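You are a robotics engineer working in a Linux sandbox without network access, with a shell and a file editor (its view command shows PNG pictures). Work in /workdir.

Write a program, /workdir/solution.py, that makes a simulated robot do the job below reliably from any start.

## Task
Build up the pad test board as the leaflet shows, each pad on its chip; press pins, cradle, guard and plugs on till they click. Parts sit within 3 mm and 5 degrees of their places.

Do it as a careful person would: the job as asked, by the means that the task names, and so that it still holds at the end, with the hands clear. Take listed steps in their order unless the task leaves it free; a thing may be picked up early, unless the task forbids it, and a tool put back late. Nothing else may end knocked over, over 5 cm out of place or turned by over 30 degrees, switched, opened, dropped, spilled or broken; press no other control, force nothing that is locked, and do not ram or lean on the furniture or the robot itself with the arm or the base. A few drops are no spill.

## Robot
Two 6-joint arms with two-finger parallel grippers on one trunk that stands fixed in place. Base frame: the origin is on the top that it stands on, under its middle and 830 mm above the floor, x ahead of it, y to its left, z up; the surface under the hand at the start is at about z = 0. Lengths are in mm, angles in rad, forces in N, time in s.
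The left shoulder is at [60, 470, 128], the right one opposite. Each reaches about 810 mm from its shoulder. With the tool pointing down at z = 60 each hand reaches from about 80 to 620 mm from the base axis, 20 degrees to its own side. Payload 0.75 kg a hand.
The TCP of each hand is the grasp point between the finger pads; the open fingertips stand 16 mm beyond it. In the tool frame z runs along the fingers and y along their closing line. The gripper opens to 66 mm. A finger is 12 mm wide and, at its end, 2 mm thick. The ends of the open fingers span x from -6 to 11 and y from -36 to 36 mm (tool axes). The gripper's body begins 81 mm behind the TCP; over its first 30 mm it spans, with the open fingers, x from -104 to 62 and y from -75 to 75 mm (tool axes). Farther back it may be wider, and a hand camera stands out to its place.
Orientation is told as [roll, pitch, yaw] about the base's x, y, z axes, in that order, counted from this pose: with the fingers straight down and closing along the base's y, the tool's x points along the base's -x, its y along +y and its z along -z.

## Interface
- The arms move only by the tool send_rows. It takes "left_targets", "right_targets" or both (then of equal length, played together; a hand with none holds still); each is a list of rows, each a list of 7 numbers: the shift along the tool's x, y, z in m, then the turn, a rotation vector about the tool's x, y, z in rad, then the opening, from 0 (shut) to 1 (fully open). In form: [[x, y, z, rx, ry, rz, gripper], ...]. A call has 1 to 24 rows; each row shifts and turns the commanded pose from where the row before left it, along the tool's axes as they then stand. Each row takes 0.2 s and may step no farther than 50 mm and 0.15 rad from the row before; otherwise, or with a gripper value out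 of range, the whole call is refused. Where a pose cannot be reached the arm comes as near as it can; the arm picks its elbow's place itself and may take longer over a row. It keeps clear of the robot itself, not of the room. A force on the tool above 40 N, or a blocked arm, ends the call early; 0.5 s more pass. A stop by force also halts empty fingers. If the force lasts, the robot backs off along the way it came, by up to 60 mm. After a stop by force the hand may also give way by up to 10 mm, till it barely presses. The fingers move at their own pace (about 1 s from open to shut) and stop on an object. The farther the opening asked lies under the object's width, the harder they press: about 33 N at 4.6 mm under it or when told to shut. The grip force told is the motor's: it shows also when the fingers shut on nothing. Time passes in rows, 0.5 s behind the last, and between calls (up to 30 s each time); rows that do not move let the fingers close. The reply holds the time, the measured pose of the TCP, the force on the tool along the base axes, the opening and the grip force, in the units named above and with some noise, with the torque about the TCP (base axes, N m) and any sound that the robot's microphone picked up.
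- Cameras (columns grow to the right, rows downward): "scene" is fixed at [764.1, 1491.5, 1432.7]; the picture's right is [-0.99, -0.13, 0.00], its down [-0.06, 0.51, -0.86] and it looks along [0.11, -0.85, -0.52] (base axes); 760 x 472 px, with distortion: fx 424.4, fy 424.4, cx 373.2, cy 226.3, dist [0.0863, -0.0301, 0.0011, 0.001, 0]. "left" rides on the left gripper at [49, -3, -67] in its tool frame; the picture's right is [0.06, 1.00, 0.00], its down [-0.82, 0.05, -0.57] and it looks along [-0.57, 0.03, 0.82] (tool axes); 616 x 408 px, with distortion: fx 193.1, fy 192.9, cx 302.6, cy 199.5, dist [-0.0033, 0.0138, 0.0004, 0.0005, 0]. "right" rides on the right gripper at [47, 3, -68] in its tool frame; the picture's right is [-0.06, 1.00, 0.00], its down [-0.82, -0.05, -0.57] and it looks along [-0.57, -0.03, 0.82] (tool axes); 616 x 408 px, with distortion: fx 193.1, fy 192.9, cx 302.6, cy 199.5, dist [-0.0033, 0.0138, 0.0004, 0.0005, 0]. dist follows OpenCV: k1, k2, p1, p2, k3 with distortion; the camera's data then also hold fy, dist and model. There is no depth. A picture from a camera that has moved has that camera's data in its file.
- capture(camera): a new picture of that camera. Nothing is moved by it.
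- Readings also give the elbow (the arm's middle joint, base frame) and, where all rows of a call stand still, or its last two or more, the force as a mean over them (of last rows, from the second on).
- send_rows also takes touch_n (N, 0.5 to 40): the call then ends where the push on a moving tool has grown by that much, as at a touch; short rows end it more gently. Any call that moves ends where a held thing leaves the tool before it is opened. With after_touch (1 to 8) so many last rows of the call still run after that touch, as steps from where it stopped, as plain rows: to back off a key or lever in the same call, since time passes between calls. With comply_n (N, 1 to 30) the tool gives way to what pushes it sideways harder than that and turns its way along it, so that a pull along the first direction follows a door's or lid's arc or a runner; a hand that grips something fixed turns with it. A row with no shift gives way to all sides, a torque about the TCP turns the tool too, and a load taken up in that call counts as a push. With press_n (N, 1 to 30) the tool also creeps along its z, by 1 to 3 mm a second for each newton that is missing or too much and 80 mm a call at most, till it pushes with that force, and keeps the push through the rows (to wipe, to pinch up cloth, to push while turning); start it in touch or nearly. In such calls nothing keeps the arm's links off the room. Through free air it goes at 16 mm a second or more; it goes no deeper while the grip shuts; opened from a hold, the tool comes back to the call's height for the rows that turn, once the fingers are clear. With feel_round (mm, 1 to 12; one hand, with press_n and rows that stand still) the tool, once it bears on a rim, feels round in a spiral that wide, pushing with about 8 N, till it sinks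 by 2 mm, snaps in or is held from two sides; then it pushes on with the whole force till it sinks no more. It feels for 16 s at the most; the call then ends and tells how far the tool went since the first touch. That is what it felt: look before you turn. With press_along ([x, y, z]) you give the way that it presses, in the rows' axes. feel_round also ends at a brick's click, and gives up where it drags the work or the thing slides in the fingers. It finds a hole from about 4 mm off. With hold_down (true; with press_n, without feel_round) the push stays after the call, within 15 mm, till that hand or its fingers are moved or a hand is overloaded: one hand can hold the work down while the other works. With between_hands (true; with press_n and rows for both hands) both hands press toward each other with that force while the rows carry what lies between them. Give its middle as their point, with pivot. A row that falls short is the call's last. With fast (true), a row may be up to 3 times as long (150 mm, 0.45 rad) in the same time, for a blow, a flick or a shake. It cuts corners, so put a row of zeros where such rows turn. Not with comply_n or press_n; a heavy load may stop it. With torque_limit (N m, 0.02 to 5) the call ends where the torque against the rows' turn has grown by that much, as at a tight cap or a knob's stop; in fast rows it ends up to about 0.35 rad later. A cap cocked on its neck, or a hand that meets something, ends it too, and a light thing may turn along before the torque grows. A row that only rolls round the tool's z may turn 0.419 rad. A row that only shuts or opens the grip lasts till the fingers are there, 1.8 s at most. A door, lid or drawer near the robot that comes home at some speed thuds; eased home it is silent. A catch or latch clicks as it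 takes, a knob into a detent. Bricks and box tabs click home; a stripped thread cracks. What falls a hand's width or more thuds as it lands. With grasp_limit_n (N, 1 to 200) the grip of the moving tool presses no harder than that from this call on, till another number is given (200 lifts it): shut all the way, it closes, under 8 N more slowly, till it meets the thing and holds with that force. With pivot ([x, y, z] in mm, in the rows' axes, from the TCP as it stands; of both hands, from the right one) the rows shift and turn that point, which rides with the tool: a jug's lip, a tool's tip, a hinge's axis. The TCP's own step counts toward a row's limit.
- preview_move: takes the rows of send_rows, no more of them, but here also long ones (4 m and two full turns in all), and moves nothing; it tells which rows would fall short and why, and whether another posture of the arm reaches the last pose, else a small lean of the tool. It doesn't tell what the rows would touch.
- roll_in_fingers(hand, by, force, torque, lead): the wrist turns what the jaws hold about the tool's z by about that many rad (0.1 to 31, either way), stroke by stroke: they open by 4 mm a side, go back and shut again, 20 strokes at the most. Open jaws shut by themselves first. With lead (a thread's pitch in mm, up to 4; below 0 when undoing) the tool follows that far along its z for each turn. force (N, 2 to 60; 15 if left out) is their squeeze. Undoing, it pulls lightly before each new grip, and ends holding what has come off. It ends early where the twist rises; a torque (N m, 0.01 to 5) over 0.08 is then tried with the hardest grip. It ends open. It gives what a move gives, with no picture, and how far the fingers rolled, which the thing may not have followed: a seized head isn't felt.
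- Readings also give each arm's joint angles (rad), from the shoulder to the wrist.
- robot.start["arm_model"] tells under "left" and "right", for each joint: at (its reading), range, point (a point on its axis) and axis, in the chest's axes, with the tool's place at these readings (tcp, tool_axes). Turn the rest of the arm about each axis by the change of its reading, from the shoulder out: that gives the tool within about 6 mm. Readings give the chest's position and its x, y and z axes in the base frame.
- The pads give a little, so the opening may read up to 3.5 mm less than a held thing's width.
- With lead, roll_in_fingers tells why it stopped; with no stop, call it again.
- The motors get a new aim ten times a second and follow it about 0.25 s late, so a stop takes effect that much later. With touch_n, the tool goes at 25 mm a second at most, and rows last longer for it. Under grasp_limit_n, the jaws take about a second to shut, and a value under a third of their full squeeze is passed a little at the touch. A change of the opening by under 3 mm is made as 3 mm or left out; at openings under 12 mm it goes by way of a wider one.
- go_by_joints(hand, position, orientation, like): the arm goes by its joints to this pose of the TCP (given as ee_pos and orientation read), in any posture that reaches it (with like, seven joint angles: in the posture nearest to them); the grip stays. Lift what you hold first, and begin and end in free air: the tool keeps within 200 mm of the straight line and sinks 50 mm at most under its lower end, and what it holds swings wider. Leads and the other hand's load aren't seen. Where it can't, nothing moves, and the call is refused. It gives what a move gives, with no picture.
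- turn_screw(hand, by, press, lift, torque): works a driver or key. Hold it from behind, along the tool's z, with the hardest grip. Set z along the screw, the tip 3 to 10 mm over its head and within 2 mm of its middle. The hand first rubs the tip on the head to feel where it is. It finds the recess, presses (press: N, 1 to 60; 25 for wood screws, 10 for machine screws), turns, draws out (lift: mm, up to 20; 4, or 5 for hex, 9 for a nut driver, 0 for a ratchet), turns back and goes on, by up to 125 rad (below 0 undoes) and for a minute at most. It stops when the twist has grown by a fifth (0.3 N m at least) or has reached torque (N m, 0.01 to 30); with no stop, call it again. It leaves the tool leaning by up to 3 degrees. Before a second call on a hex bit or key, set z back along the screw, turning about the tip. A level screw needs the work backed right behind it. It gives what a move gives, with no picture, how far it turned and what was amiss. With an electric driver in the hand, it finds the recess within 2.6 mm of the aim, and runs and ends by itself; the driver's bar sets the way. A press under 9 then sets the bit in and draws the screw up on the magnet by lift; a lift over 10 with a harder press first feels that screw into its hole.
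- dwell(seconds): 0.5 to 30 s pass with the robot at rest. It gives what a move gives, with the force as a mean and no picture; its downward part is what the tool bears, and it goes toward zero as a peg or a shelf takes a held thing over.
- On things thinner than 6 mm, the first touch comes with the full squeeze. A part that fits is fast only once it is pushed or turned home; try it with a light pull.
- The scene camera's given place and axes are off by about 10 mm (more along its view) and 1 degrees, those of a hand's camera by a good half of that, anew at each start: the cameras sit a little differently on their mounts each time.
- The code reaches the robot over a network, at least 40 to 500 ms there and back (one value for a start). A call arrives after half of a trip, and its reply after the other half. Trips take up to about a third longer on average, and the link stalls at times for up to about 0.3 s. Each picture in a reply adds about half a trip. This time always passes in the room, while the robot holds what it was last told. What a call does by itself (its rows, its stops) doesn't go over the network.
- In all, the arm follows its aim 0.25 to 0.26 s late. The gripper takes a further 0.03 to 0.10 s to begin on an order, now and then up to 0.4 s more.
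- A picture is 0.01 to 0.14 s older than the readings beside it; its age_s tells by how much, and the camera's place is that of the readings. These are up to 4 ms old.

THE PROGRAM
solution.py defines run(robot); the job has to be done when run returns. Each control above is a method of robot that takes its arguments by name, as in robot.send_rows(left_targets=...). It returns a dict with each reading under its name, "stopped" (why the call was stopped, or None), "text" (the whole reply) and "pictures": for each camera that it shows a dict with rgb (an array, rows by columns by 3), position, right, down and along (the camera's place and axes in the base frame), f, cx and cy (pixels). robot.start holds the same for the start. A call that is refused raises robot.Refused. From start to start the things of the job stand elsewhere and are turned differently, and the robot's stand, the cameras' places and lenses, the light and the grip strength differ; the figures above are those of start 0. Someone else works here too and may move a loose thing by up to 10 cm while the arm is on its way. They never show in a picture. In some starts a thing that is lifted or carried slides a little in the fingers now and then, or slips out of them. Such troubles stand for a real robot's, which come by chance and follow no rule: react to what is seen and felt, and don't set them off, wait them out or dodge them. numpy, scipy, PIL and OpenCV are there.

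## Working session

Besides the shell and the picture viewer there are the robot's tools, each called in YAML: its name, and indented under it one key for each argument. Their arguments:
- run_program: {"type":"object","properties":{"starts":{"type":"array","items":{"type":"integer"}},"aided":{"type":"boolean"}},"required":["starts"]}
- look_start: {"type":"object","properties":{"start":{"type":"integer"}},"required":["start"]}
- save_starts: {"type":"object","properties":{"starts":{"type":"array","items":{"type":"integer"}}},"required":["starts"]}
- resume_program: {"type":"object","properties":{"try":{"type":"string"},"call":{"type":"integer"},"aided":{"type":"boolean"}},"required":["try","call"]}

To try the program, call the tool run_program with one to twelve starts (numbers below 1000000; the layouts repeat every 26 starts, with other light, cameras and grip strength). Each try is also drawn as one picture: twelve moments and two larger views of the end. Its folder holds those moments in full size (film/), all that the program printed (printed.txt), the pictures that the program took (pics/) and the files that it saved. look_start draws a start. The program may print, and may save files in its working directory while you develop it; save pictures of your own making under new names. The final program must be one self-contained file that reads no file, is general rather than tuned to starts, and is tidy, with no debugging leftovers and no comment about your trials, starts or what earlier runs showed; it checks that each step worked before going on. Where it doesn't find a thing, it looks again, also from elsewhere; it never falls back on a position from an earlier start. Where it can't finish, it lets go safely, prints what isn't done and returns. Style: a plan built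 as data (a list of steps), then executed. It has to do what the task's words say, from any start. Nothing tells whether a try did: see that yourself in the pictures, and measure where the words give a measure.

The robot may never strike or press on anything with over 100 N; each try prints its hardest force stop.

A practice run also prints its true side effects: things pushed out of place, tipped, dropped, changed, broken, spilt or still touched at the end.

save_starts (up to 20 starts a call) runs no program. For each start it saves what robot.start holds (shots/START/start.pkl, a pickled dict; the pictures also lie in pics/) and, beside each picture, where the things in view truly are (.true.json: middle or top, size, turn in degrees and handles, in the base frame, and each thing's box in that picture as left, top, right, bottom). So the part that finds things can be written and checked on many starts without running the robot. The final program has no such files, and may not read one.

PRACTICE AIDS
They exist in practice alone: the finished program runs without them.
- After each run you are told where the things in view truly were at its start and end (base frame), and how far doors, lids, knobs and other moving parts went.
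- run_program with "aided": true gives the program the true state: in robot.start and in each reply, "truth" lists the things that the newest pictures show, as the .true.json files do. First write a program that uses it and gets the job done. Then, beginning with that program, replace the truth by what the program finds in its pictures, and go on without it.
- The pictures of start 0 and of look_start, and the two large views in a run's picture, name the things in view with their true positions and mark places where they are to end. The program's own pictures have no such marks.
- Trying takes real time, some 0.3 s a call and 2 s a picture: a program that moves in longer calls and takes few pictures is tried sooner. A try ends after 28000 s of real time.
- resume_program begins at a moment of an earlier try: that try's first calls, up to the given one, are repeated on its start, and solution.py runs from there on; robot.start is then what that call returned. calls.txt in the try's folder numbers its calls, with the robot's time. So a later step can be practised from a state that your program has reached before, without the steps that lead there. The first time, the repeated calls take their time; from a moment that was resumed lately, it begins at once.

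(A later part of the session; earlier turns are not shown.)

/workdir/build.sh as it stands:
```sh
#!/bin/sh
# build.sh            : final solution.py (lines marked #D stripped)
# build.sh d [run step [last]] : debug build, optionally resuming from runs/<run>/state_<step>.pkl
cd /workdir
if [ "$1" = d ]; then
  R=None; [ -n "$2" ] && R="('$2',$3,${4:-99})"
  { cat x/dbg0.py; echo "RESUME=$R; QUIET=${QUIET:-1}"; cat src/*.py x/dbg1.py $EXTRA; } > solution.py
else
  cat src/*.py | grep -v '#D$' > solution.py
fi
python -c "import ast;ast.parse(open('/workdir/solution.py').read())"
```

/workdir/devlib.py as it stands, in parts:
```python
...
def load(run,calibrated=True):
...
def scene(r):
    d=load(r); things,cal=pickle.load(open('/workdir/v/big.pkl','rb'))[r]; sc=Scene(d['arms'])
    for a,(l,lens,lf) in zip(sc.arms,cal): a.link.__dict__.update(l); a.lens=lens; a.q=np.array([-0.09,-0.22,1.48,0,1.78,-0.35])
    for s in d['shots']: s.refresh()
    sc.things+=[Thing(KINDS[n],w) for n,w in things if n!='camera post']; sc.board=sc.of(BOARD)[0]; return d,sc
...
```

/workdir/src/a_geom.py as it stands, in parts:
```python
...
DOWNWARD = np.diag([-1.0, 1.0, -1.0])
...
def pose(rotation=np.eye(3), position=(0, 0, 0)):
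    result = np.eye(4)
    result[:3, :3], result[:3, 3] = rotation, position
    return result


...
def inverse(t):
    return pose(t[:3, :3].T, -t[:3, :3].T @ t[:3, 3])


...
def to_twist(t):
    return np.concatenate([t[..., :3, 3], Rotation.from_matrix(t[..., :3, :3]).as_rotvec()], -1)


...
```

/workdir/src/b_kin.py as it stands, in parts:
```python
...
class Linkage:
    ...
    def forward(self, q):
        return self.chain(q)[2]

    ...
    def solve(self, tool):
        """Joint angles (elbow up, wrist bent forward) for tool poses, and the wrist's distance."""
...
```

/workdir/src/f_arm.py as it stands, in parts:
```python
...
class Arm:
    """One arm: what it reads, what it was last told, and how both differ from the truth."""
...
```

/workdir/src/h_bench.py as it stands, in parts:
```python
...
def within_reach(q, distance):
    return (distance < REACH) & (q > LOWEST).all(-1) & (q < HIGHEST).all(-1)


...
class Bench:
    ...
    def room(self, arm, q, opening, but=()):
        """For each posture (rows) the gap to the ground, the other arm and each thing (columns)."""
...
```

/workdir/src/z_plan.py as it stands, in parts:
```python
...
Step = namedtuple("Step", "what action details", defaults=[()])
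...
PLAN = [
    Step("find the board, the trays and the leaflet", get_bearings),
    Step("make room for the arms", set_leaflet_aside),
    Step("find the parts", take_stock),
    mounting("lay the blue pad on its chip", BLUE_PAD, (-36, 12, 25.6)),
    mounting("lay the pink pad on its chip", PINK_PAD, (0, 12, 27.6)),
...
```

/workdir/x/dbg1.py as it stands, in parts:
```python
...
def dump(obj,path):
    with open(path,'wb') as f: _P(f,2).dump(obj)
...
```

View /workdir/v/a.png

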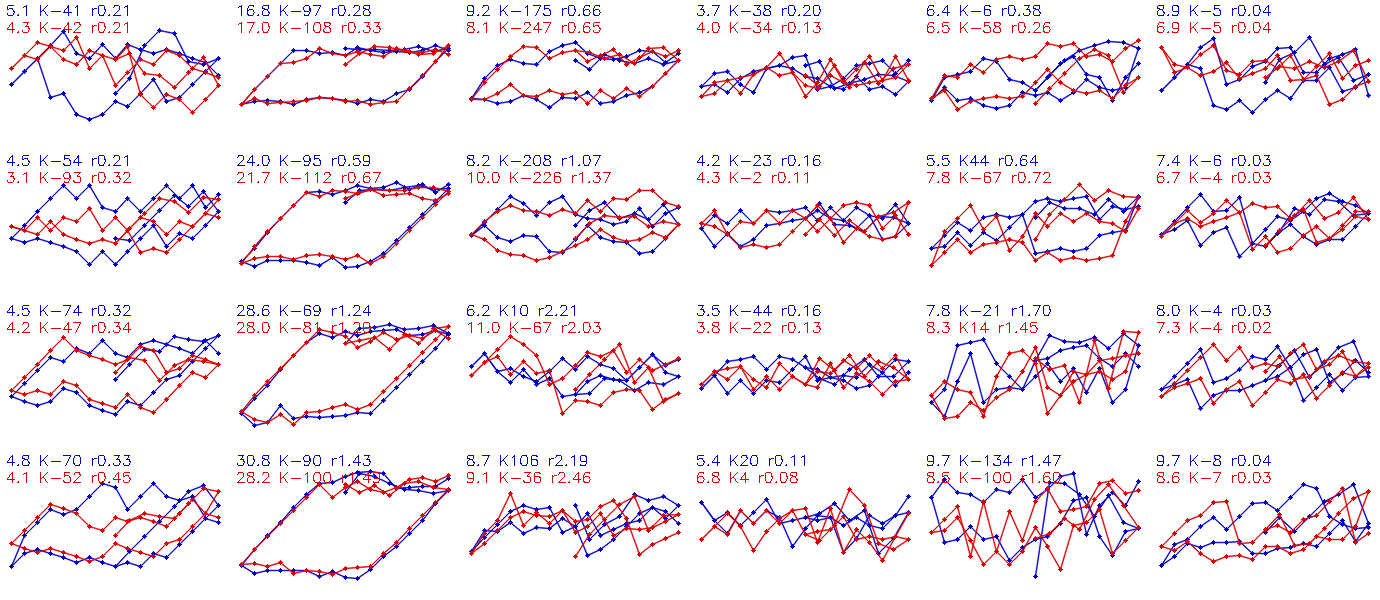

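```bash
cd /workdir
cat > x/e1.py <<'E'

def probe(scene):
    out=[]; rng=np.random.default_rng(1); a=scene.arms[0]; here=a.told.forward(a.aim)
    while len(out)<700:
        post=len(out)%2; c=np.zeros(2) if post else a.told.stand[:2,3]; az=rng.uniform(-2.2,.3) if not post else rng.uniform(-1,2); r=rng.uniform(70,300)
        R=Rotation.from_euler('ZYX',rng.uniform((-180,-55,-25),(180,55,25)),degrees=True).as_matrix()@DOWNWARD
        T=pose(R,(*(c+r*np.array([np.cos(az),np.sin(az)])),rng.choice([rng.uniform(20,70),rng.uniform(20,330)]))); q,d=a.told.solve(T)
        if not within_reach(q,d) or scene.room(a,q,66)[0,2]<-10: continue
        tw=to_twist(inverse(here)@T)
        r=a.robot.preview_move(left_targets=[[*(tw[:3]/1000).tolist(),*tw[3:].tolist(),1]]); out.append((q,r['text']))
    pickle.dump(out,open('body.pkl','wb'))
PLAN[2]=Step('probe',probe)
E
EXTRA=x/e1.py QUIET=0 ./build.sh d 026_start2 2 3
```

```text
(no output)
```

resume_program:
  try: "runs/026_start2"
  call: 133

```text
start 2: the program ran to its end; ended at 406 s after 700 calls; force stops 0; side effects: none; picture: runs/029_start2/film.png
truly, at the start (base frame, mm): pad test board middle [240.0, 20.0, 22.0], turned -90.0 degrees; gap pad middle [200.0, 273.0, 19.0], turned -90.0 degrees; gap pad middle [199.0, 208.0, 18.0], turned -90.0 degrees; gap pad middle [200.0, 338.0, 20.0], turned -90.0 degrees; heat sink middle [277.0, 273.0, 23.0], turned -90.0 degrees; cooling fan middle [272.0, -194.0, 18.0], turned 172.0 degrees; cooling fan middle [328.0, -131.0, 18.0], turned -58.0 degrees; push pin middle [302.0, 125.0, 6.0], turned 89.0 degrees; push pin middle [363.0, 414.0, 6.0], turned -54.0 degrees; push pin middle [153.0, 184.0, 12.0], turned 164.0 degrees; fan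 cradle middle [178.0, -151.0, 20.0], turned 41.0 degrees; fan guard middle [265.0, -380.0, 15.0], turned 25.0 degrees; sensor plug middle [190.0, -327.0, 14.0], turned 28.0 degrees; sensor plug middle [259.0, -275.0, 14.0], turned 72.0 degrees; sensor plug middle [65.0, -228.0, 7.0], turned -154.0 degrees; test board leaflet middle [523.0, 110.0, 133.0], turned -90.0 degrees
truly, at the end (base frame, mm): pad test board middle [240.0, 20.0, 22.0], turned -90.0 degrees; gap pad middle [200.0, 273.0, 19.0], turned -90.0 degrees; gap pad middle [199.0, 208.0, 18.0], turned -90.0 degrees; gap pad middle [200.0, 338.0, 20.0], turned -90.0 degrees; heat sink middle [277.0, 273.0, 23.0], turned -90.0 degrees; cooling fan middle [272.0, -194.0, 18.0], turned 172.0 degrees; cooling fan middle [328.0, -131.0, 18.0], turned -58.0 degrees; push pin middle [302.0, 125.0, 6.0], turned 89.0 degrees; push pin middle [363.0, 414.0, 6.0], turned -54.0 degrees; push pin middle [153.0, 184.0, 12.0], turned 164.0 degrees; fan cradle middle [178.0, -151.0, 20.0], turned 41.0 degrees; fan guard middle [265.0, -380.0, 15.0], turned 25.0 degrees; sensor plug middle [190.0, -327.0, 14.0], turned 28.0 degrees; sensor plug middle [259.0, -275.0, 14.0], turned 72.0 degrees; sensor plug middle [65.0, -228.0, 7.0], turned -154.0 degrees; table sign middle [470.0, -550.0, 55.0], turned -176.0 degrees
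== [2] probe call 133 t=0
  #833 ok 91s
```

```bash
cd /workdir && python - <<'E'
import pickle,re,collections
O=pickle.load(open('runs/029_start2/body.pkl','rb'))
for k,n in collections.Counter(re.sub(r'[-\d.]+','#',t)[:330] for q,t in O).most_common(8): print(n,k)
E
```

```text
566 every row is in reach
82 left hand would fall short: row # (row #: joint # at its end (# is at the shoulder); short by # mm and # rad; another posture of the arm reaches the last pose)
32 left hand would fall short: row # (row #: the arm would meet the robot's body; short by # mm and # rad; no clear posture reaches the last pose from here)
11 left hand would fall short: row # (row #: the arm would meet the robot's body; short by # mm and # rad; no clear posture reaches the last pose from here; it does with the tool turned by [#, #, #] rad about the base axes)
7 left hand would fall short: row # (row #: the arm would meet the robot's body; short by # mm and # rad; another posture of the arm reaches the last pose)
1 left hand would fall short: row # (row #: joint # at its end (# is at the shoulder); short by # mm and # rad; no clear posture reaches the last pose from here; it does with the tool turned by [#, #, #] rad about the base axes)
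1 left hand would fall short: row # (row #: joint # at its end (# is at the shoulder); short by # mm and # rad; no clear posture reaches the last pose from here)
```

```bash
cd /workdir; ls; ls src x; wc -l src/*
```

```text
build.sh
dev.py
devlib.py
lay.py
lib0.py
old
p1.py
p2.py
p3.py
p4.py
p5.py
p6.py
p7.py
pics
runs
shots
show.py
solution.py
src
start0
t.py
t2.py
t22.py
t24.py
t3.py
t4.py
v
vw.py
x
src:
a_geom.py
b_kin.py
c_shape.py
d_shot.py
e_parts.py
e_qkinds.py
f_arm.py
g_calib.py
h_bench.py
i_plan.py
j_scene.py
k_grasp.py
l_moves.py
m_survey.py
n_stock.py
o_mount.py
z_plan.py

x:
base.py
dbg0.py
dbg1.py
e1.py
j1.py
j2.py
k1.py
m1.py
m2.py
m3.py
m4.py
s1.py
sub.py
    90 src/a_geom.py
    73 src/b_kin.py
   107 src/c_shape.py
   164 src/d_shot.py
    98 src/e_parts.py
   110 src/e_qkinds.py
   136 src/f_arm.py
    99 src/g_calib.py
   171 src/h_bench.py
   137 src/i_plan.py
   171 src/j_scene.py
    91 src/k_grasp.py
    62 src/l_moves.py
   159 src/m_survey.py
    89 src/n_stock.py
   257 src/o_mount.py
    72 src/z_plan.py
  2086 total
```

```bash
cd /workdir; cat src/a_geom.py src/b_kin.py src/f_arm.py
```

```text
import copy
from collections import namedtuple

import cv2
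import numpy as np
from scipy import ndimage
from scipy.optimize import least_squares
from scipy.spatial import Delaunay
from scipy.spatial.transform import Rotation

# ---------------------------------------------------------------- geometry
# Lengths are in mm. A pose is a 4 x 4 matrix, a twist is a shift and a rotation vector.

UP = np.array([0.0, 0.0, 1.0])
DOWNWARD = np.diag([-1.0, 1.0, -1.0])
DEG = np.pi / 180
norm = np.linalg.norm


def unit(v):
    return v / np.maximum(norm(v, axis=-1, keepdims=True), 1e-12)


def pose(rotation=np.eye(3), position=(0, 0, 0)):
    result = np.eye(4)
    result[:3, :3], result[:3, 3] = rotation, position
    return result


def shift(x=0.0, y=0.0, z=0.0):
    return pose(position=(x, y, z))


def rotvec(vector):
    return cv2.Rodrigues(np.array(vector, float))[0]


def turn(axis, angle):
    return pose(rotvec(np.eye(3)["xyz".index(axis)] * angle))


def inverse(t):
    return pose(t[:3, :3].T, -t[:3, :3].T @ t[:3, 3])


def from_twist(twist):
    return pose(rotvec(twist[3:6]), twist[:3])


def to_twist(t):
    return np.concatenate([t[..., :3, 3], Rotation.from_matrix(t[..., :3, :3]).as_rotvec()], -1)


def apply(t, points):
    return np.asarray(points, float) @ t[:3, :3].T + t[:3, 3]


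def heading(t):
    return np.arctan2(t[1, 0], t[0, 0])


def flat(x, y, z, yaw):
    return shift(x, y, z) @ turn("z", yaw)


def wrap(angle):
    return (angle + np.pi) % (2 * np.pi) - np.pi


def ramp(value, low, high):
    return np.clip((value - low) / (high - low), 0, 1)


def spread(millimetres, degrees):
    """Standard deviations of a twist; each argument is one number or one for each axis."""
    return np.r_[np.ones(3) * millimetres, np.ones(3) * degrees * DEG]


def lattice(*spans):
    """Points on a grid; each span is (from, to, count)."""
    return np.stack(np.meshgrid(*(np.linspace(*span) for span in spans)), -1).reshape(-1, len(spans))


def between(start, end, pace):
    """Poses on the straight way from start to end, without the first."""
    rotation = to_twist(inverse(start) @ end)[3:]
    way = end[:3, 3] - start[:3, 3]
    count = int(max(norm(way) / pace, norm(rotation) * 250 / pace)) + 1
    return np.array([pose(start[:3, :3] @ rotvec(rotation * share), start[:3, 3] + way * share)
                     for share in np.arange(1, count + 1) / count])


# ---------------------------------------------------------------- arm kinematics

JOINTS = [0, 1, 3, 4, 5, 6]


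def spin(axis, angles):
    """Rotation matrices about the y or z axis for an array of angles."""
    cos, sin = np.cos(angles), np.sin(angles)
    result = np.zeros(np.shape(angles) + (3, 3))
    i, j, k = (0, 1, 2) if axis == "z" else (2, 0, 1)
    result[..., i, i], result[..., j, j], result[..., k, k] = cos, cos, 1
    result[..., j, i], result[..., i, j] = sin, -sin
    return result


class Linkage:
    """The geometry of one arm: turret, shoulder, elbow and a wrist whose three axes meet.

    Joint angles are those that the motors read; stand, offsets and tip tell how the real arm differs."""

    def __init__(self, model, chest):
        points, angles = np.array(model["point"]), np.array(model["at"])
        self.side = np.sign(model["axis"][0][2])
        self.stand = shift(*points[1][:2], points[1, 2] + chest[2])
        self.limits = np.array(model["range"])[JOINTS]
        self.upper, self.fore = norm(points[3] - points[1]), norm(points[5] - points[3])
        self.hand = norm(np.array(model["tcp"]) - points[5]) * UP
        self.offsets, self.tip = np.zeros(6), np.zeros(3)
        outward = (np.cos(angles[0]), self.side * np.sin(angles[0]), 0)
        self.crook = np.arctan2((points[3] - points[1]) @ outward, points[3, 2] - points[1, 2]) - angles[1]

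    def chain(self, q):
        """Elbow, wrist, tool pose and the six joint axes for joint angles q (..., 6)."""
        q = q + self.offsets
        turret = self.stand[:3, :3] @ spin("z", self.side * q[..., 0])
        elbow = self.stand[:3, 3] + self.upper * (turret @ spin("y", q[..., 1] + self.crook))[..., 2]
        fore = turret @ spin("y", q[..., 1] + q[..., 2]) @ spin("z", self.side * q[..., 3])
        wrist = elbow + self.fore * fore[..., 2]
        tool = np.zeros(q.shape[:-1] + (4, 4))
        tool[..., :3, :3] = fore @ spin("y", q[..., 4]) @ spin("z", self.side * q[..., 5])
        tool[..., :3, 3], tool[..., 3, 3] = wrist + tool[..., :3, :3] @ (self.hand + self.tip), 1
        axes = [self.side * turret[..., 2], turret[..., 1], turret[..., 1],
                self.side * fore[..., 2], fore[..., 1], self.side * tool[..., :3, 2]]
        return elbow, wrist, tool, np.stack(axes, -2)

    def forward(self, q):
        return self.chain(q)[2]

    def levers(self, q, point):
        """How a point that rides with the hand moves with each joint, and the joints' axes."""
        elbow, wrist, _, axes = self.chain(q)
        shoulder = np.broadcast_to(self.stand[:3, 3], elbow.shape)
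        pivots = np.stack([shoulder, shoulder, elbow, wrist, wrist, wrist], -2)
        return np.cross(axes, np.asarray(point)[..., None, :] - pivots), axes

    def solve(self, tool):
        """Joint angles (elbow up, wrist bent forward) for tool poses, and the wrist's distance."""
        tool = inverse(self.stand) @ tool
        reach = tool[..., :3, 3] - tool[..., :3, :3] @ (self.hand + self.tip)
        distance, outward = norm(reach, axis=-1), norm(reach[..., :2], axis=-1)
        azimuth = np.arctan2(reach[..., 1], reach[..., 0])
        cosine = (distance ** 2 - self.upper ** 2 - self.fore ** 2) / (2 * self.upper * self.fore)
        bend = np.arccos(np.clip(cosine, -1, 1))
        lean = np.arctan2(outward, reach[..., 2])
        lean = lean - np.arctan2(self.fore * np.sin(bend), self.upper + self.fore * np.cos(bend))
        rest = np.swapaxes(spin("z", azimuth) @ spin("y", lean + bend), -1, -2) @ tool[..., :3, :3]
        q = np.stack([self.side * azimuth, lean - self.crook, bend + self.crook,
                      self.side * np.arctan2(rest[..., 1, 2], rest[..., 0, 2]),
                      np.arccos(np.clip(rest[..., 2, 2], -1, 1)),
                      self.side * np.arctan2(rest[..., 2, 1], -rest[..., 2, 0])], -1)
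        return q - self.offsets, distance


# ---------------------------------------------------------------- arm control

OPEN = 66.0
PLAY = np.array([2.5, 15, 4, 2.5, 3, 3.5]) / 1000
SAG = np.array([0, -12, -9, 0, 0, 0]) / 1000
STIFFNESS = np.array([200, 300, 400, 50, 150, 12]) * 1000
NOTICEABLE = np.array([0.5, 1.5, 0.7, 1.5, 1.5, 3]) / 1000


class Arm:
    """One arm: what it reads, what it was last told, and how both differ from the truth."""

    def __init__(self, robot, name):
        self.robot, self.name = robot, name
        self.told = Linkage(robot.start["arm_model"][name], robot.start["chest position"])
        self.link, self.width, self.load, self.clicks = copy.copy(self.told), OPEN, None, 0
        self.mount = inverse(self.read(robot.start)) @ camera_pose(robot.start["pictures"][name])
        self.lens = self.mount
        self.aim, self.slack = self.q + SAG, np.zeros(6)
        self.unloaded, self.pushing = None, 0

    def read(self, reply):
        orientation = Rotation.from_euler("xyz", reply[self.name + "_orientation"]).as_matrix()
        tool = pose(orientation @ DOWNWARD, reply[self.name + "_ee_pos"])
        self.q = self.told.solve(tool)[0]
        self.opening = reply[self.name + "_opening"]
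        self.force = np.array(reply[self.name + "_ft_force"])
        self.reply = reply
        self.clicks += "snap" in reply["text"] or "click" in reply["text"]
        heard(self, reply)  #D
        return tool

    @property
    def tool(self):
        return self.link.forward(self.q)

    def send(self, aims, rest=0, **options):
        """Take the motors' aim through these joint angles, then rest; False if it was cut short."""
        steps = []
        for aim in aims:
            count = 1
            while True:
                poses = self.told.forward(np.linspace(self.aim, aim, count + 1))
                moves = np.array([to_twist(inverse(a) @ b) for a, b in zip(poses, poses[1:])])
                if norm(moves[:, :3], axis=1).max() < 48 and norm(moves[:, 3:], axis=1).max() < 0.145:
                    break
                count += 1
            steps.extend(moves)
            self.aim = aim
        rows = [[*(step[:3] / 1000).tolist(), *step[3:].tolist(), float(self.width / OPEN)]
                for step in steps + [np.zeros(6)] * rest]
        for first in range(0, len(rows), 24):
            self.read(self.robot.send_rows(**{self.name + "_targets": rows[first:first + 24]}, **options))
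            cut_short = self.reply["stopped"] or "out of reach" in self.reply["text"]
            if cut_short:
                self.aim, self.slack, self.unloaded = self.q + SAG, np.zeros(6), None
                return False
        return True

    def follow(self, path, rest=1, lean=0):
        """Go through joint angles, leading each joint by the play that its friction causes."""
        path = np.vstack([self.q, path])
        bias, slack, aims = self.aim - self.q - self.slack + lean, self.slack, []
        for before, after in zip(path, path[1:]):
            slack = np.where(np.abs(after - before) > NOTICEABLE, np.sign(after - before) * PLAY, slack / 2)
            aims.append(after + bias + slack)
        done = self.send(aims, rest)
        if done:
            short = np.where(np.abs(path[-1] - path[0]) > 0.05, -0.3 * slack, path[-1] - self.q)
            self.slack = np.clip(slack + short, -PLAY, PLAY)
            if self.unloaded is None:
                self.aim = self.q + SAG + np.clip(self.aim - self.q - SAG, -0.05, 0.05)
        return done

    def line(self, target, pace=25.0):
        """Move the tool straight to a pose, by pace mm a row."""
        return self.follow(self.link.solve(between(self.tool, target, pace))[0])

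    def settle(self, target, across=0.5, along=1.0, tries=8, point=(0, 0, 0)):
        """Creep until a point of the tool is where it belongs at the target pose."""
        for attempt in range(tries + 1):
            error = apply(target, point) - apply(self.tool, point)
            level = norm(to_twist(inverse(self.tool) @ target)[3:]) < 1.2 * DEG
            close = level and norm(error[:2]) < across and abs(error[2]) < along
            if close or attempt == tries:
                return close
            if level:
                levers = self.link.levers(self.q, apply(self.tool, point))[0][:3]
                step = np.r_[np.linalg.solve(levers.T, error), 0, 0, 0]
            else:
                step = self.link.solve(target)[0] - self.q
            if not self.follow([self.q + (0.8 if norm(error) < 3 else 1) * step]):
                return False

    def lower(self, target, point, force, beyond):
        """Go straight down till a point of the tool is beyond mm past its place at the target, till something
        clicks, or till the tool leans with that force on what holds it up; gives the height that is left."""
        def left():
            return (apply(self.tool, point) - apply(target, point))[2]

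        if self.unloaded is None:
            self.unloaded, self.pushing = self.aim - self.q - self.slack, 0
        clicks, short = self.clicks, 0
        for _ in range(45):
            height = left()
            if height < -beyond or self.clicks > clicks or self.pushing > force:
                break
            stride = np.clip(height + beyond + 0.3, 1, 1.8)
            here, goal = self.link.solve(np.array([shift(z=height - down) @ target for down in (0, stride)]))[0]
            levers = self.link.levers(self.q, apply(self.tool, point))[0][:, 2]
            rate = 1 / (levers @ (levers / STIFFNESS))
            if not self.follow([goal], lean=-short * (rate * levers / STIFFNESS + (goal - here) / stride)):
                break
            short = left() - (height - stride)
            self.pushing = max(self.pushing + rate * short, 0)
            trace(self, left(), self.pushing, apply(self.tool, point) - apply(target, point), to_twist(inverse(target) @ self.tool)[3:] / DEG, self.force)  #D
        return left()

    def relax(self):
        """Take back the push that lower has built up."""
        if self.unloaded is not None:
            bias, self.unloaded = self.unloaded, None
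            if self.pushing > 3:
                self.slack = np.zeros(6)
                self.send(np.linspace(self.aim, self.q + bias, 4)[1:], 1)

    def grip(self, width, **options):
        self.width = np.clip(width, 0, OPEN)
        return self.send([], 1, **options)

    def look(self):
        self.read(self.robot.dwell(seconds=0.5))
        picture = self.robot.capture(camera=self.name)["pictures"][self.name]
        return Shot(picture, self, self.told.solve(camera_pose(picture) @ inverse(self.mount))[0])
```

```bash
cd /workdir; cat src/c_shape.py src/d_shot.py src/e_parts.py
```

```text
# ---------------------------------------------------------------- shapes

class Shape:
    """A part: boxes and upright rods that hide what lies behind them, and edges that show.

    tone tells how the sides of its rods show: "light" against all around them, or as a "dark rim".
    What lies below the waist has to fit as well as what lies above it."""

    def __init__(self, pitch, tone=None, waist=0):
        self.pitch, self.tone, self.waist = pitch, tone, waist
        self.boxes, self.rods, self.sides = np.zeros((0, 2, 3)), np.zeros((0, 5)), []
        self.points, self.tangents = np.zeros((0, 3)), np.zeros((0, 3))

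    def _add(self, points, tangents):
        self.points = np.vstack([self.points, points])
        self.tangents = np.vstack([self.tangents, tangents])
        return self

    def _along(self, a, b):
        a, b = np.array(a, float), np.array(b, float)
        count = max(1, int(norm(b - a) / self.pitch))
        share = (np.arange(count)[:, None] + 0.7) / (count + 0.4)
        return a + share * (b - a), np.tile(unit(b - a), (count, 1))

    def line(self, a, b):
        return self._add(*self._along(a, b))

    def frame(self, x, y, length, width, z):
        corners = [(x + i * length / 2, y + j * width / 2, z)
                   for i, j in ((-1, -1), (1, -1), (1, 1), (-1, 1))]
        for k in range(4):
            self.line(corners[k - 1], corners[k])
        return self

    def ring(self, x, y, diameter, z):
        count = max(10, int(np.pi * diameter / self.pitch))
        angle = np.arange(count) * 2 * np.pi / count
        radial = np.c_[np.cos(angle), np.sin(angle), 0 * angle]
        return self._add(radial * diameter / 2 + (x, y, z), np.cross(UP, radial))

    def box(self, x, y, length, width, bottom, top, edges="top foot corners"):
        solid = [(x - length / 2, y - width / 2, bottom), (x + length / 2, y + width / 2, top)]
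        self.boxes = np.vstack([self.boxes, [solid]])
        if "top" in edges:
            self.frame(x, y, length, width, top)
        if "foot" in edges:
            self.frame(x, y, length, width, bottom)
        if "corners" in edges:
            for i in (x - length / 2, x + length / 2):
                for j in (y - width / 2, y + width / 2):
                    self.line((i, j, bottom), (i, j, top))
        return self

    def rod(self, x, y, diameter, bottom, top, edges="top foot sides"):
        self.rods = np.vstack([self.rods, (x, y, diameter / 2, bottom, top)])
        if "top" in edges:
            self.ring(x, y, diameter, top)
        if "foot" in edges:
            self.ring(x, y, diameter, bottom)
        if "sides" in edges:
            self.sides.append((self._along((x, y, bottom), (x, y, top))[0], diameter / 2))
        return self

    def joined(self, other, offset, edges):
        """This shape with another one, shifted by offset, as part of it."""
        whole = copy.copy(self)
        whole.boxes = np.vstack([self.boxes, other.boxes + offset])
        whole.rods = np.vstack([self.rods, other.rods + np.r_[offset[:2], 0, offset[2], offset[2]]])
        return whole._add(other.points + offset, other.tangents) if edges else whole

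    def hides(self, eye, points, slack=0.25):
        """Which of the points lie behind a solid, seen from eye (both in the part's frame)."""
        rays = points - eye
        rays = np.where(np.abs(rays) < 1e-9, 1e-9, rays)[:, None]
        low = (self.boxes[:, 0] + slack - eye) / rays
        high = (self.boxes[:, 1] - slack - eye) / rays
        enter, leave = np.minimum(low, high).max(2), np.maximum(low, high).min(2)
        hidden = ((enter < leave) & (enter < 1) & (leave > 0)).any(1)
        offset = eye[:2] - self.rods[:, :2]
        a, b = (rays[..., :2] ** 2).sum(2), (rays[..., :2] * offset).sum(2)
        square = b * b - a * ((offset ** 2).sum(1) - (self.rods[:, 2] - slack) ** 2)
        root = np.sqrt(np.maximum(square, 0))
        low = (self.rods[:, 3] + slack - eye[2]) / rays[..., 2]
        high = (self.rods[:, 4] - slack - eye[2]) / rays[..., 2]
        enter = np.maximum((-b - root) / a, np.minimum(low, high))
        leave = np.minimum((-b + root) / a, np.maximum(low, high))
        return hidden | ((square > 0) & (enter < leave) & (enter < 1) & (leave > 0)).any(1)

    def edges(self, eye):
        """All edge points and their directions, with the rods' outlines as seen from eye."""
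        points, tangents = [self.points], [self.tangents]
        for axis, radius in self.sides:
            toward = (eye - axis[0]) * (1, 1, 0)
            cosine = min(radius / max(norm(toward), 1e-6), 1.0)
            toward = unit(toward)
            for sign in (-1, 1):
                radial = cosine * toward + sign * np.sqrt(1 - cosine ** 2) * np.cross(UP, toward)
                points.append(axis + radius * radial)
                tangents.append(np.tile(sign * UP, (len(axis), 1)))
        return np.vstack(points), np.vstack(tangents)

    def outline(self, eye):
        points, tangents = self.edges(eye)
        seen = ~self.hides(eye, points)
        return points[seen], tangents[seen]


# ---------------------------------------------------------------- pictures

Fit = namedtuple("Fit", "pose score count information")
FINGER_RIM = np.array([(-18.1, 4.6, -30), (-1.4, 0, 16.4), (8.4, 0, 16.4), (8.4, 2, 16.4),
                       (13.6, 13.7, -10), (21, 24, -27)])


def camera_pose(picture):
    u, _, v = np.linalg.svd(np.array([picture["right"], picture["down"], picture["along"]]).T)
    return pose(u @ v, picture["position"])


class Shot:
    """One picture of a hand camera, with the arm's joint readings and opening at that moment."""

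    def __init__(self, picture, arm, q):
        self.rgb = np.ascontiguousarray(picture["rgb"])
        self.arm, self.q, self.opening = arm, q, arm.opening
        self.focal = np.array([picture["f"], picture.get("fy", picture["f"])])
        self.centre = np.array([picture["cx"], picture["cy"]])
        self.distortion = np.array(picture.get("dist", np.zeros(5)), float)
        self.smooth = cv2.GaussianBlur(self.rgb.astype(np.float32), (0, 0), 0.6)
        self.blockers = []
        self.refresh()

    def refresh(self):
        """Place the camera and mask the fingers, by what is now known about the arm."""
        self.tool = self.arm.link.forward(self.q)
        self.camera = self.tool @ self.arm.lens
        covered = np.zeros(self.rgb.shape[:2], np.uint8)
        for side in (-1, 1):
            corners = (FINGER_RIM + (0, self.opening / 2, 0)) * (1, side, 1)
            rim = self.pixels(apply(inverse(self.arm.lens), corners))
            rim = np.vstack([rim[0] + 900 * unit(rim[0] - rim[1]), rim, rim[-1] + (900 * side, 0)])
            cv2.fillPoly(covered, [np.rint(np.vstack([rim, (900 * side, 2000)])).astype(np.int32)], 1)
        self.free = cv2.dilate(covered, np.ones((7, 7), np.uint8)) == 0

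    def pixels(self, points):
        """Where points given in the camera's frame show."""
        k1, k2, p1, p2 = self.distortion[:4]
        depth = np.maximum(points[..., 2], 1e-3)
        x, y = np.clip(points[..., 0] / depth, -3, 3), np.clip(points[..., 1] / depth, -3, 3)
        r2 = x * x + y * y
        gain = 1 + k1 * r2 + k2 * r2 * r2
        bent = np.stack([x * gain + 2 * p1 * x * y + p2 * (r2 + 2 * x * x),
                         y * gain + p1 * (r2 + 2 * y * y) + 2 * p2 * x * y], -1)
        return bent * self.focal + self.centre

    def project(self, points):
        return self.pixels(apply(inverse(self.camera), points))

    def rays(self, pixels):
        """The directions, in the camera's frame, in which pixels look."""
        pixels = np.asarray(pixels, float)
        rays = np.concatenate([(pixels - self.centre) / self.focal, pixels[..., :1] * 0 + 1], -1)
        for _ in range(12):
            rays[..., :2] += 0.8 * (pixels - self.pixels(rays)) / self.focal
        return rays

    def shows(self, pixels, margin=3):
        height, width = self.free.shape
        column, row = np.rint(pixels[..., 0]).astype(int), np.rint(pixels[..., 1]).astype(int)
        inside = (column >= margin) & (column < width - margin)
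        inside &= (row >= margin) & (row < height - margin)
        return inside & self.free[np.clip(row, 0, height - 1), np.clip(column, 0, width - 1)]

    @staticmethod
    def sample(image, pixels):
        grid = pixels.astype(np.float32).reshape(-1, pixels.shape[-2], 2)
        values = cv2.remap(image, grid, None, cv2.INTER_LINEAR, borderMode=cv2.BORDER_REPLICATE)
        return values.reshape(pixels.shape[:-1] + image.shape[2:])

    def outline(self, shape, where):
        """The edge points of a part at this pose that the picture can show, and their directions."""
        to_camera = inverse(self.camera) @ where
        points, tangents = shape.outline(inverse(to_camera)[:3, 3])
        seen = self.shows(self.pixels(apply(to_camera, points)))
        for other, place in self.blockers:
            back = inverse(place)
            seen &= ~other.hides(apply(back, self.camera[:3, 3]), apply(back @ where, points), -0.7)
        return points[seen], tangents[seen]

    def profiles(self, shape, where, steps):
        """For each edge point that shows: its height on the part, how it moves across its edge
        with a twist of the part, and the picture's contrast at each of the steps across."""
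        points, tangents = self.outline(shape, where)
        if len(points) < 3:
            return np.zeros(0), np.zeros((0, 6)), np.zeros((0, len(steps)))
        to_camera = inverse(self.camera) @ where
        pixels = self.pixels(apply(to_camera, points))
        moves = np.stack([self.pixels(apply(to_camera, points + 0.01 * axis)) - pixels for axis in np.eye(3)], 1) / 0.01
        along = unit(np.einsum("ni,nij->nj", tangents, moves))
        normals = along[:, ::-1] * (-1, 1)
        slope = np.einsum("nij,nj->ni", moves, normals)
        line = pixels[:, None] + normals[:, None] * (steps[0] - 1.75 + 0.5 * np.arange(len(steps) + 7))[:, None]
        colours = sum(self.sample(self.smooth, line + k * along[:, None]) for k in (-1, 0, 1)) / 3
        grey, change = colours.mean(2), colours[:, 5:-2] - colours[:, 2:-5]
        level, contrast = (grey[:, 3:-4] + grey[:, 4:-3]) / 2, norm(change, axis=2) / 2.6
        sides = np.abs(tangents[:, 2]) > 0.9
        if shape.tone == "light":
            contrast *= ~(sides & (points[:, 2] > shape.waist))[:, None] | (change.sum(2) < 0)
        if shape.tone == "dark rim":
            contrast[sides] = np.maximum((grey[:, :-7] + grey[:, 7:]) / 2 - level, 0)[sides]
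        return points[:, 2], np.c_[slope, np.cross(points, slope)], contrast / (level + 25)


def gather(shots, shape, where, reach):
    """The edge profiles of a part in all the pictures, and the steps (pixels) at which they were taken."""
    steps = np.arange(-reach - 0.5, reach + 0.6, 0.5)
    return steps, *map(np.concatenate, zip(*(shot.profiles(shape or shot.only, where, steps) for shot in shots)))


def agreement(shape, heights, marks):
    """The mean of the marks (..., points), taken so that both halves of a waisted shape count."""
    if not (shape and shape.waist):
        return marks.mean(-1)
    halves = np.array([heights < shape.waist, heights >= shape.waist]).T
    return np.sqrt(np.prod((marks @ halves + 0.5) / (halves.sum(0) + 1), -1))


def seek(shots, shape, guess, sigma, rng, reach):
    """The pose, among very many around the guess, at which the shape's edges lie on most contrast."""
    steps, heights, slope, contrast = gather(shots, shape, guess, reach)
    if len(slope) < 8:
        return guess
    marks = np.pad(contrast / (contrast + 0.06), ((0, 0), (1, 1)))
    twists, centre = np.zeros((1, 6)), shape.points.mean(0)
    for share in (0.8, 0.3, 0.12):
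        jitter = rng.normal(size=(1200, 6)) * sigma * share
        jitter[:, :3] -= np.cross(jitter[:, 3:], centre)
        twists = np.vstack([twists, twists[rng.integers(len(twists), size=len(jitter))] + jitter])
        columns = np.clip(2 * (twists @ slope.T - steps[0]) + 1.5, 0, len(steps) + 1).astype(int)
        twists = twists[np.argsort(-agreement(shape, heights, marks[np.arange(len(slope)), columns]))[:25]]
    moved = from_twist(twists[0])
    moved[:3, 3] += centre + np.cross(twists[0, 3:], centre) - moved[:3, :3] @ centre
    return guess @ moved


def fit_shape(shots, shape, guess, sigma, reaches=(6, 4, 2.5, 1.5), start=None):
    """The pose near guess (sigma: how near, as a twist) where the shape's edges meet the pictures'."""
    where, prior = guess if start is None else start, np.eye(6)
    prior[:3, 3:] = np.cross(np.eye(3), shape.points.mean(0)).T if shape else 0
    prior = prior.T @ np.diag(1 / np.square(sigma)) @ prior
    for reach in reaches:
        steps, heights, slope, contrast = gather(shots, shape, where, reach)
        if not len(slope):
            return Fit(where, 0.0, 0, np.zeros((6, 6)))
        before, middle, after = contrast[:, :-2], contrast[:, 1:-1], contrast[:, 2:]
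        peaks = middle * (middle >= before) * (middle > after)
        nearness = np.exp(-0.7 * (steps[1:-1] / reach) ** 2)
        index = np.arange(len(peaks)), (np.minimum(peaks, 0.25) ** 0.7 * nearness).argmax(1)
        bend = np.maximum(2 * middle[index] - before[index] - after[index], 1e-9)
        offset = steps[1:-1][index[1]] + 0.25 * np.clip((after[index] - before[index]) / bend, -1, 1)
        clear = ramp(peaks[index], 0.015, 0.065)
        drift, step = to_twist(inverse(guess) @ where), np.zeros(6)
        for scale in (1.0, 0.6, 0.4, 0.3, 0.3):
            weight = clear / (1 + ((offset - slope @ step) / max(scale * reach, 0.6)) ** 2) ** 2
            information = slope.T @ (slope * weight[:, None])
            step = np.linalg.solve(information + prior, slope.T @ (weight * offset) - prior @ drift)
        where = where @ from_twist(step)
    marks = clear * np.exp(-0.5 * ((offset - slope @ step) / 0.7) ** 2)
    return Fit(where, float(agreement(shape, heights, marks)), len(marks), information)


# ---------------------------------------------------------------- the parts

def finger_shape(opening):
    shape = Shape(1.2)
    for side in (-1, 1):
        near, far, root, back, shoulder = (np.array(
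            [(8.35, -0.1, 16.35), (-1.37, -0.1, 16.38), (-18.1, 4.6, -30), (8.35, 2.04, 16.35),
             (13.6, 13.7, -10)]) + (0, opening / 2, 0)) * (1, side, 1)
        shape.line(near, far).line(far, root).line(back, shoulder)
    return shape


def board_shape(pitch):
    shape = Shape(pitch).box(0, 0, 198.5, 114.3, 0, 17.7, "top").frame(0, 0, 180, 100, 19.6)
    for x, top in ((-36, 25.6), (0, 27.6), (36, 23.6)):
        shape.box(x, 12, 26, 26, 19.6, top, "top")
    for side in (-1, 1):
        for y in (-6, 30):
            shape.rod(side * 66, y, 10.5, 19.6, 31.1, "top sides").ring(side * 66, y, 4.2, 31.1)
        shape.rod(side * 74, 12, 5.9, 19.6, 40, "sides")
    for x in (-40, 0, 40):
        shape.rod(x, -39, 16, 19.6, 31.7).ring(x, -39, 4.4, 31.7)
    return shape


def pad_shape(pitch, thickness):
    return Shape(pitch).box(0, 0, 23.6, 23.6, 0.15, thickness - 0.15)


def sink_shape(pitch):
    shape = Shape(pitch).box(0, 0, 163.6, 55.6, 0, 6, "top foot")
    for y in range(-24, 25, 6):
        shape.box(0, y, 89.6, 2.1, 6, 30, "top corners" if abs(y) == 24 else "top")
    for side in (-1, 1):
        shape.ring(side * 74, 0, 6.8, 6).ring(side * 66, -18, 5.2, 6).ring(side * 66, 18, 5.2, 6)
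    return shape


def cradle_shape(pitch):
    shape = Shape(pitch).frame(0, 0, 97, 57, 23).box(0, 0, 97, 57, 0, 15, "foot")
    for side in (-1, 1):
        shape.frame(side * 22, 0, 41.5, 41.5, 23).frame(side * 22, 0, 41.5, 41.5, 15)
        shape.ring(side * 22, 0, 34, 15)
        shape.box(0, side * 24.6, 97, 7.8, 0, 23, "").box(side * 45.6, 0, 5.8, 57, 0, 23, "")
        shape.line((48.5, side * 28.5, 0), (48.5, side * 28.5, 23))
        shape.line((-48.5, side * 28.5, 0), (-48.5, side * 28.5, 23))
    return shape.box(0, 0, 2.5, 57, 0, 23, "")


def guard_shape(pitch):
    shape = Shape(pitch).box(0, 0, 92.6, 48.3, 0.3, 15).frame(0, 0, 86.5, 42.5, 15)
    for bar in range(-5, 6):
        for side in (-1.2, 1.2):
            shape.line((bar * 7.22 + side, -21, 15), (bar * 7.22 + side, 21, 15))
    return shape


def fan_shape(pitch):
    return Shape(pitch).box(0, 0, 39.5, 39.5, 0.3, 19.8).ring(0, 0, 36.4, 19.8).ring(0, 0, 14.6, 20)


def pin_shape(pitch):
    shape = Shape(pitch, "dark rim", waist=29).rod(0, 0, 12.3, 30.1, 41.8, "sides").rod(0, 0, 6.6, 17.5, 28.5, "sides")
    shape.ring(0, 0, 13.6, 30.1).ring(0, 0, 13.4, 41.8)
    return shape.rod(0, 0, 9, 14.9, 17, "").rod(0, 0, 3.1, 1.5, 14.5, "sides")


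def plug_shape(pitch, tone):
    return Shape(pitch, tone, waist=10).rod(0, 0, 12.6, 10.2, 31.7).rod(0, 0, 3.8, 1.5, 10.2, "sides")


def tray_shape(pitch, length, rack, holes):
    shape = Shape(pitch).box(0, 0, length, 220, 0, 8, "top").box(0, 88, rack, 22, 8, 26.5, "top")
    for x in holes:
        shape.ring(x, 88, 4.5, 26.5)
    return shape


def leaflet_shape(pitch):
    shape = Shape(pitch).line((-210, -96, 2), (210, -96, 2)).line((-210, 57, 264), (210, 57, 264))
    for side in (-210, 210):
        shape.line((side, -96, 2), (side, 57, 264))
    for step in range(12):
        front = -96 + 12.75 * (step + 1)
        shape.box(0, (front + 62) / 2, 420, 62 - front, 0, 22 * (step + 1), "")
    return shape


def sign_shape(pitch):
    shape = Shape(pitch).line((-100, 0, 110), (100, 0, 110))
    for side in (-45, 45):
        shape.line((-100, side, 1), (100, side, 1))
        shape.line((-100, side, 1), (-100, 0, 110)).line((100, side, 1), (100, 0, 110))
    for step in range(4):
        shape.box(0, 0, 200, 67.5 - 21 * step, 0, 27 * (step + 1), "")
    return shape
```

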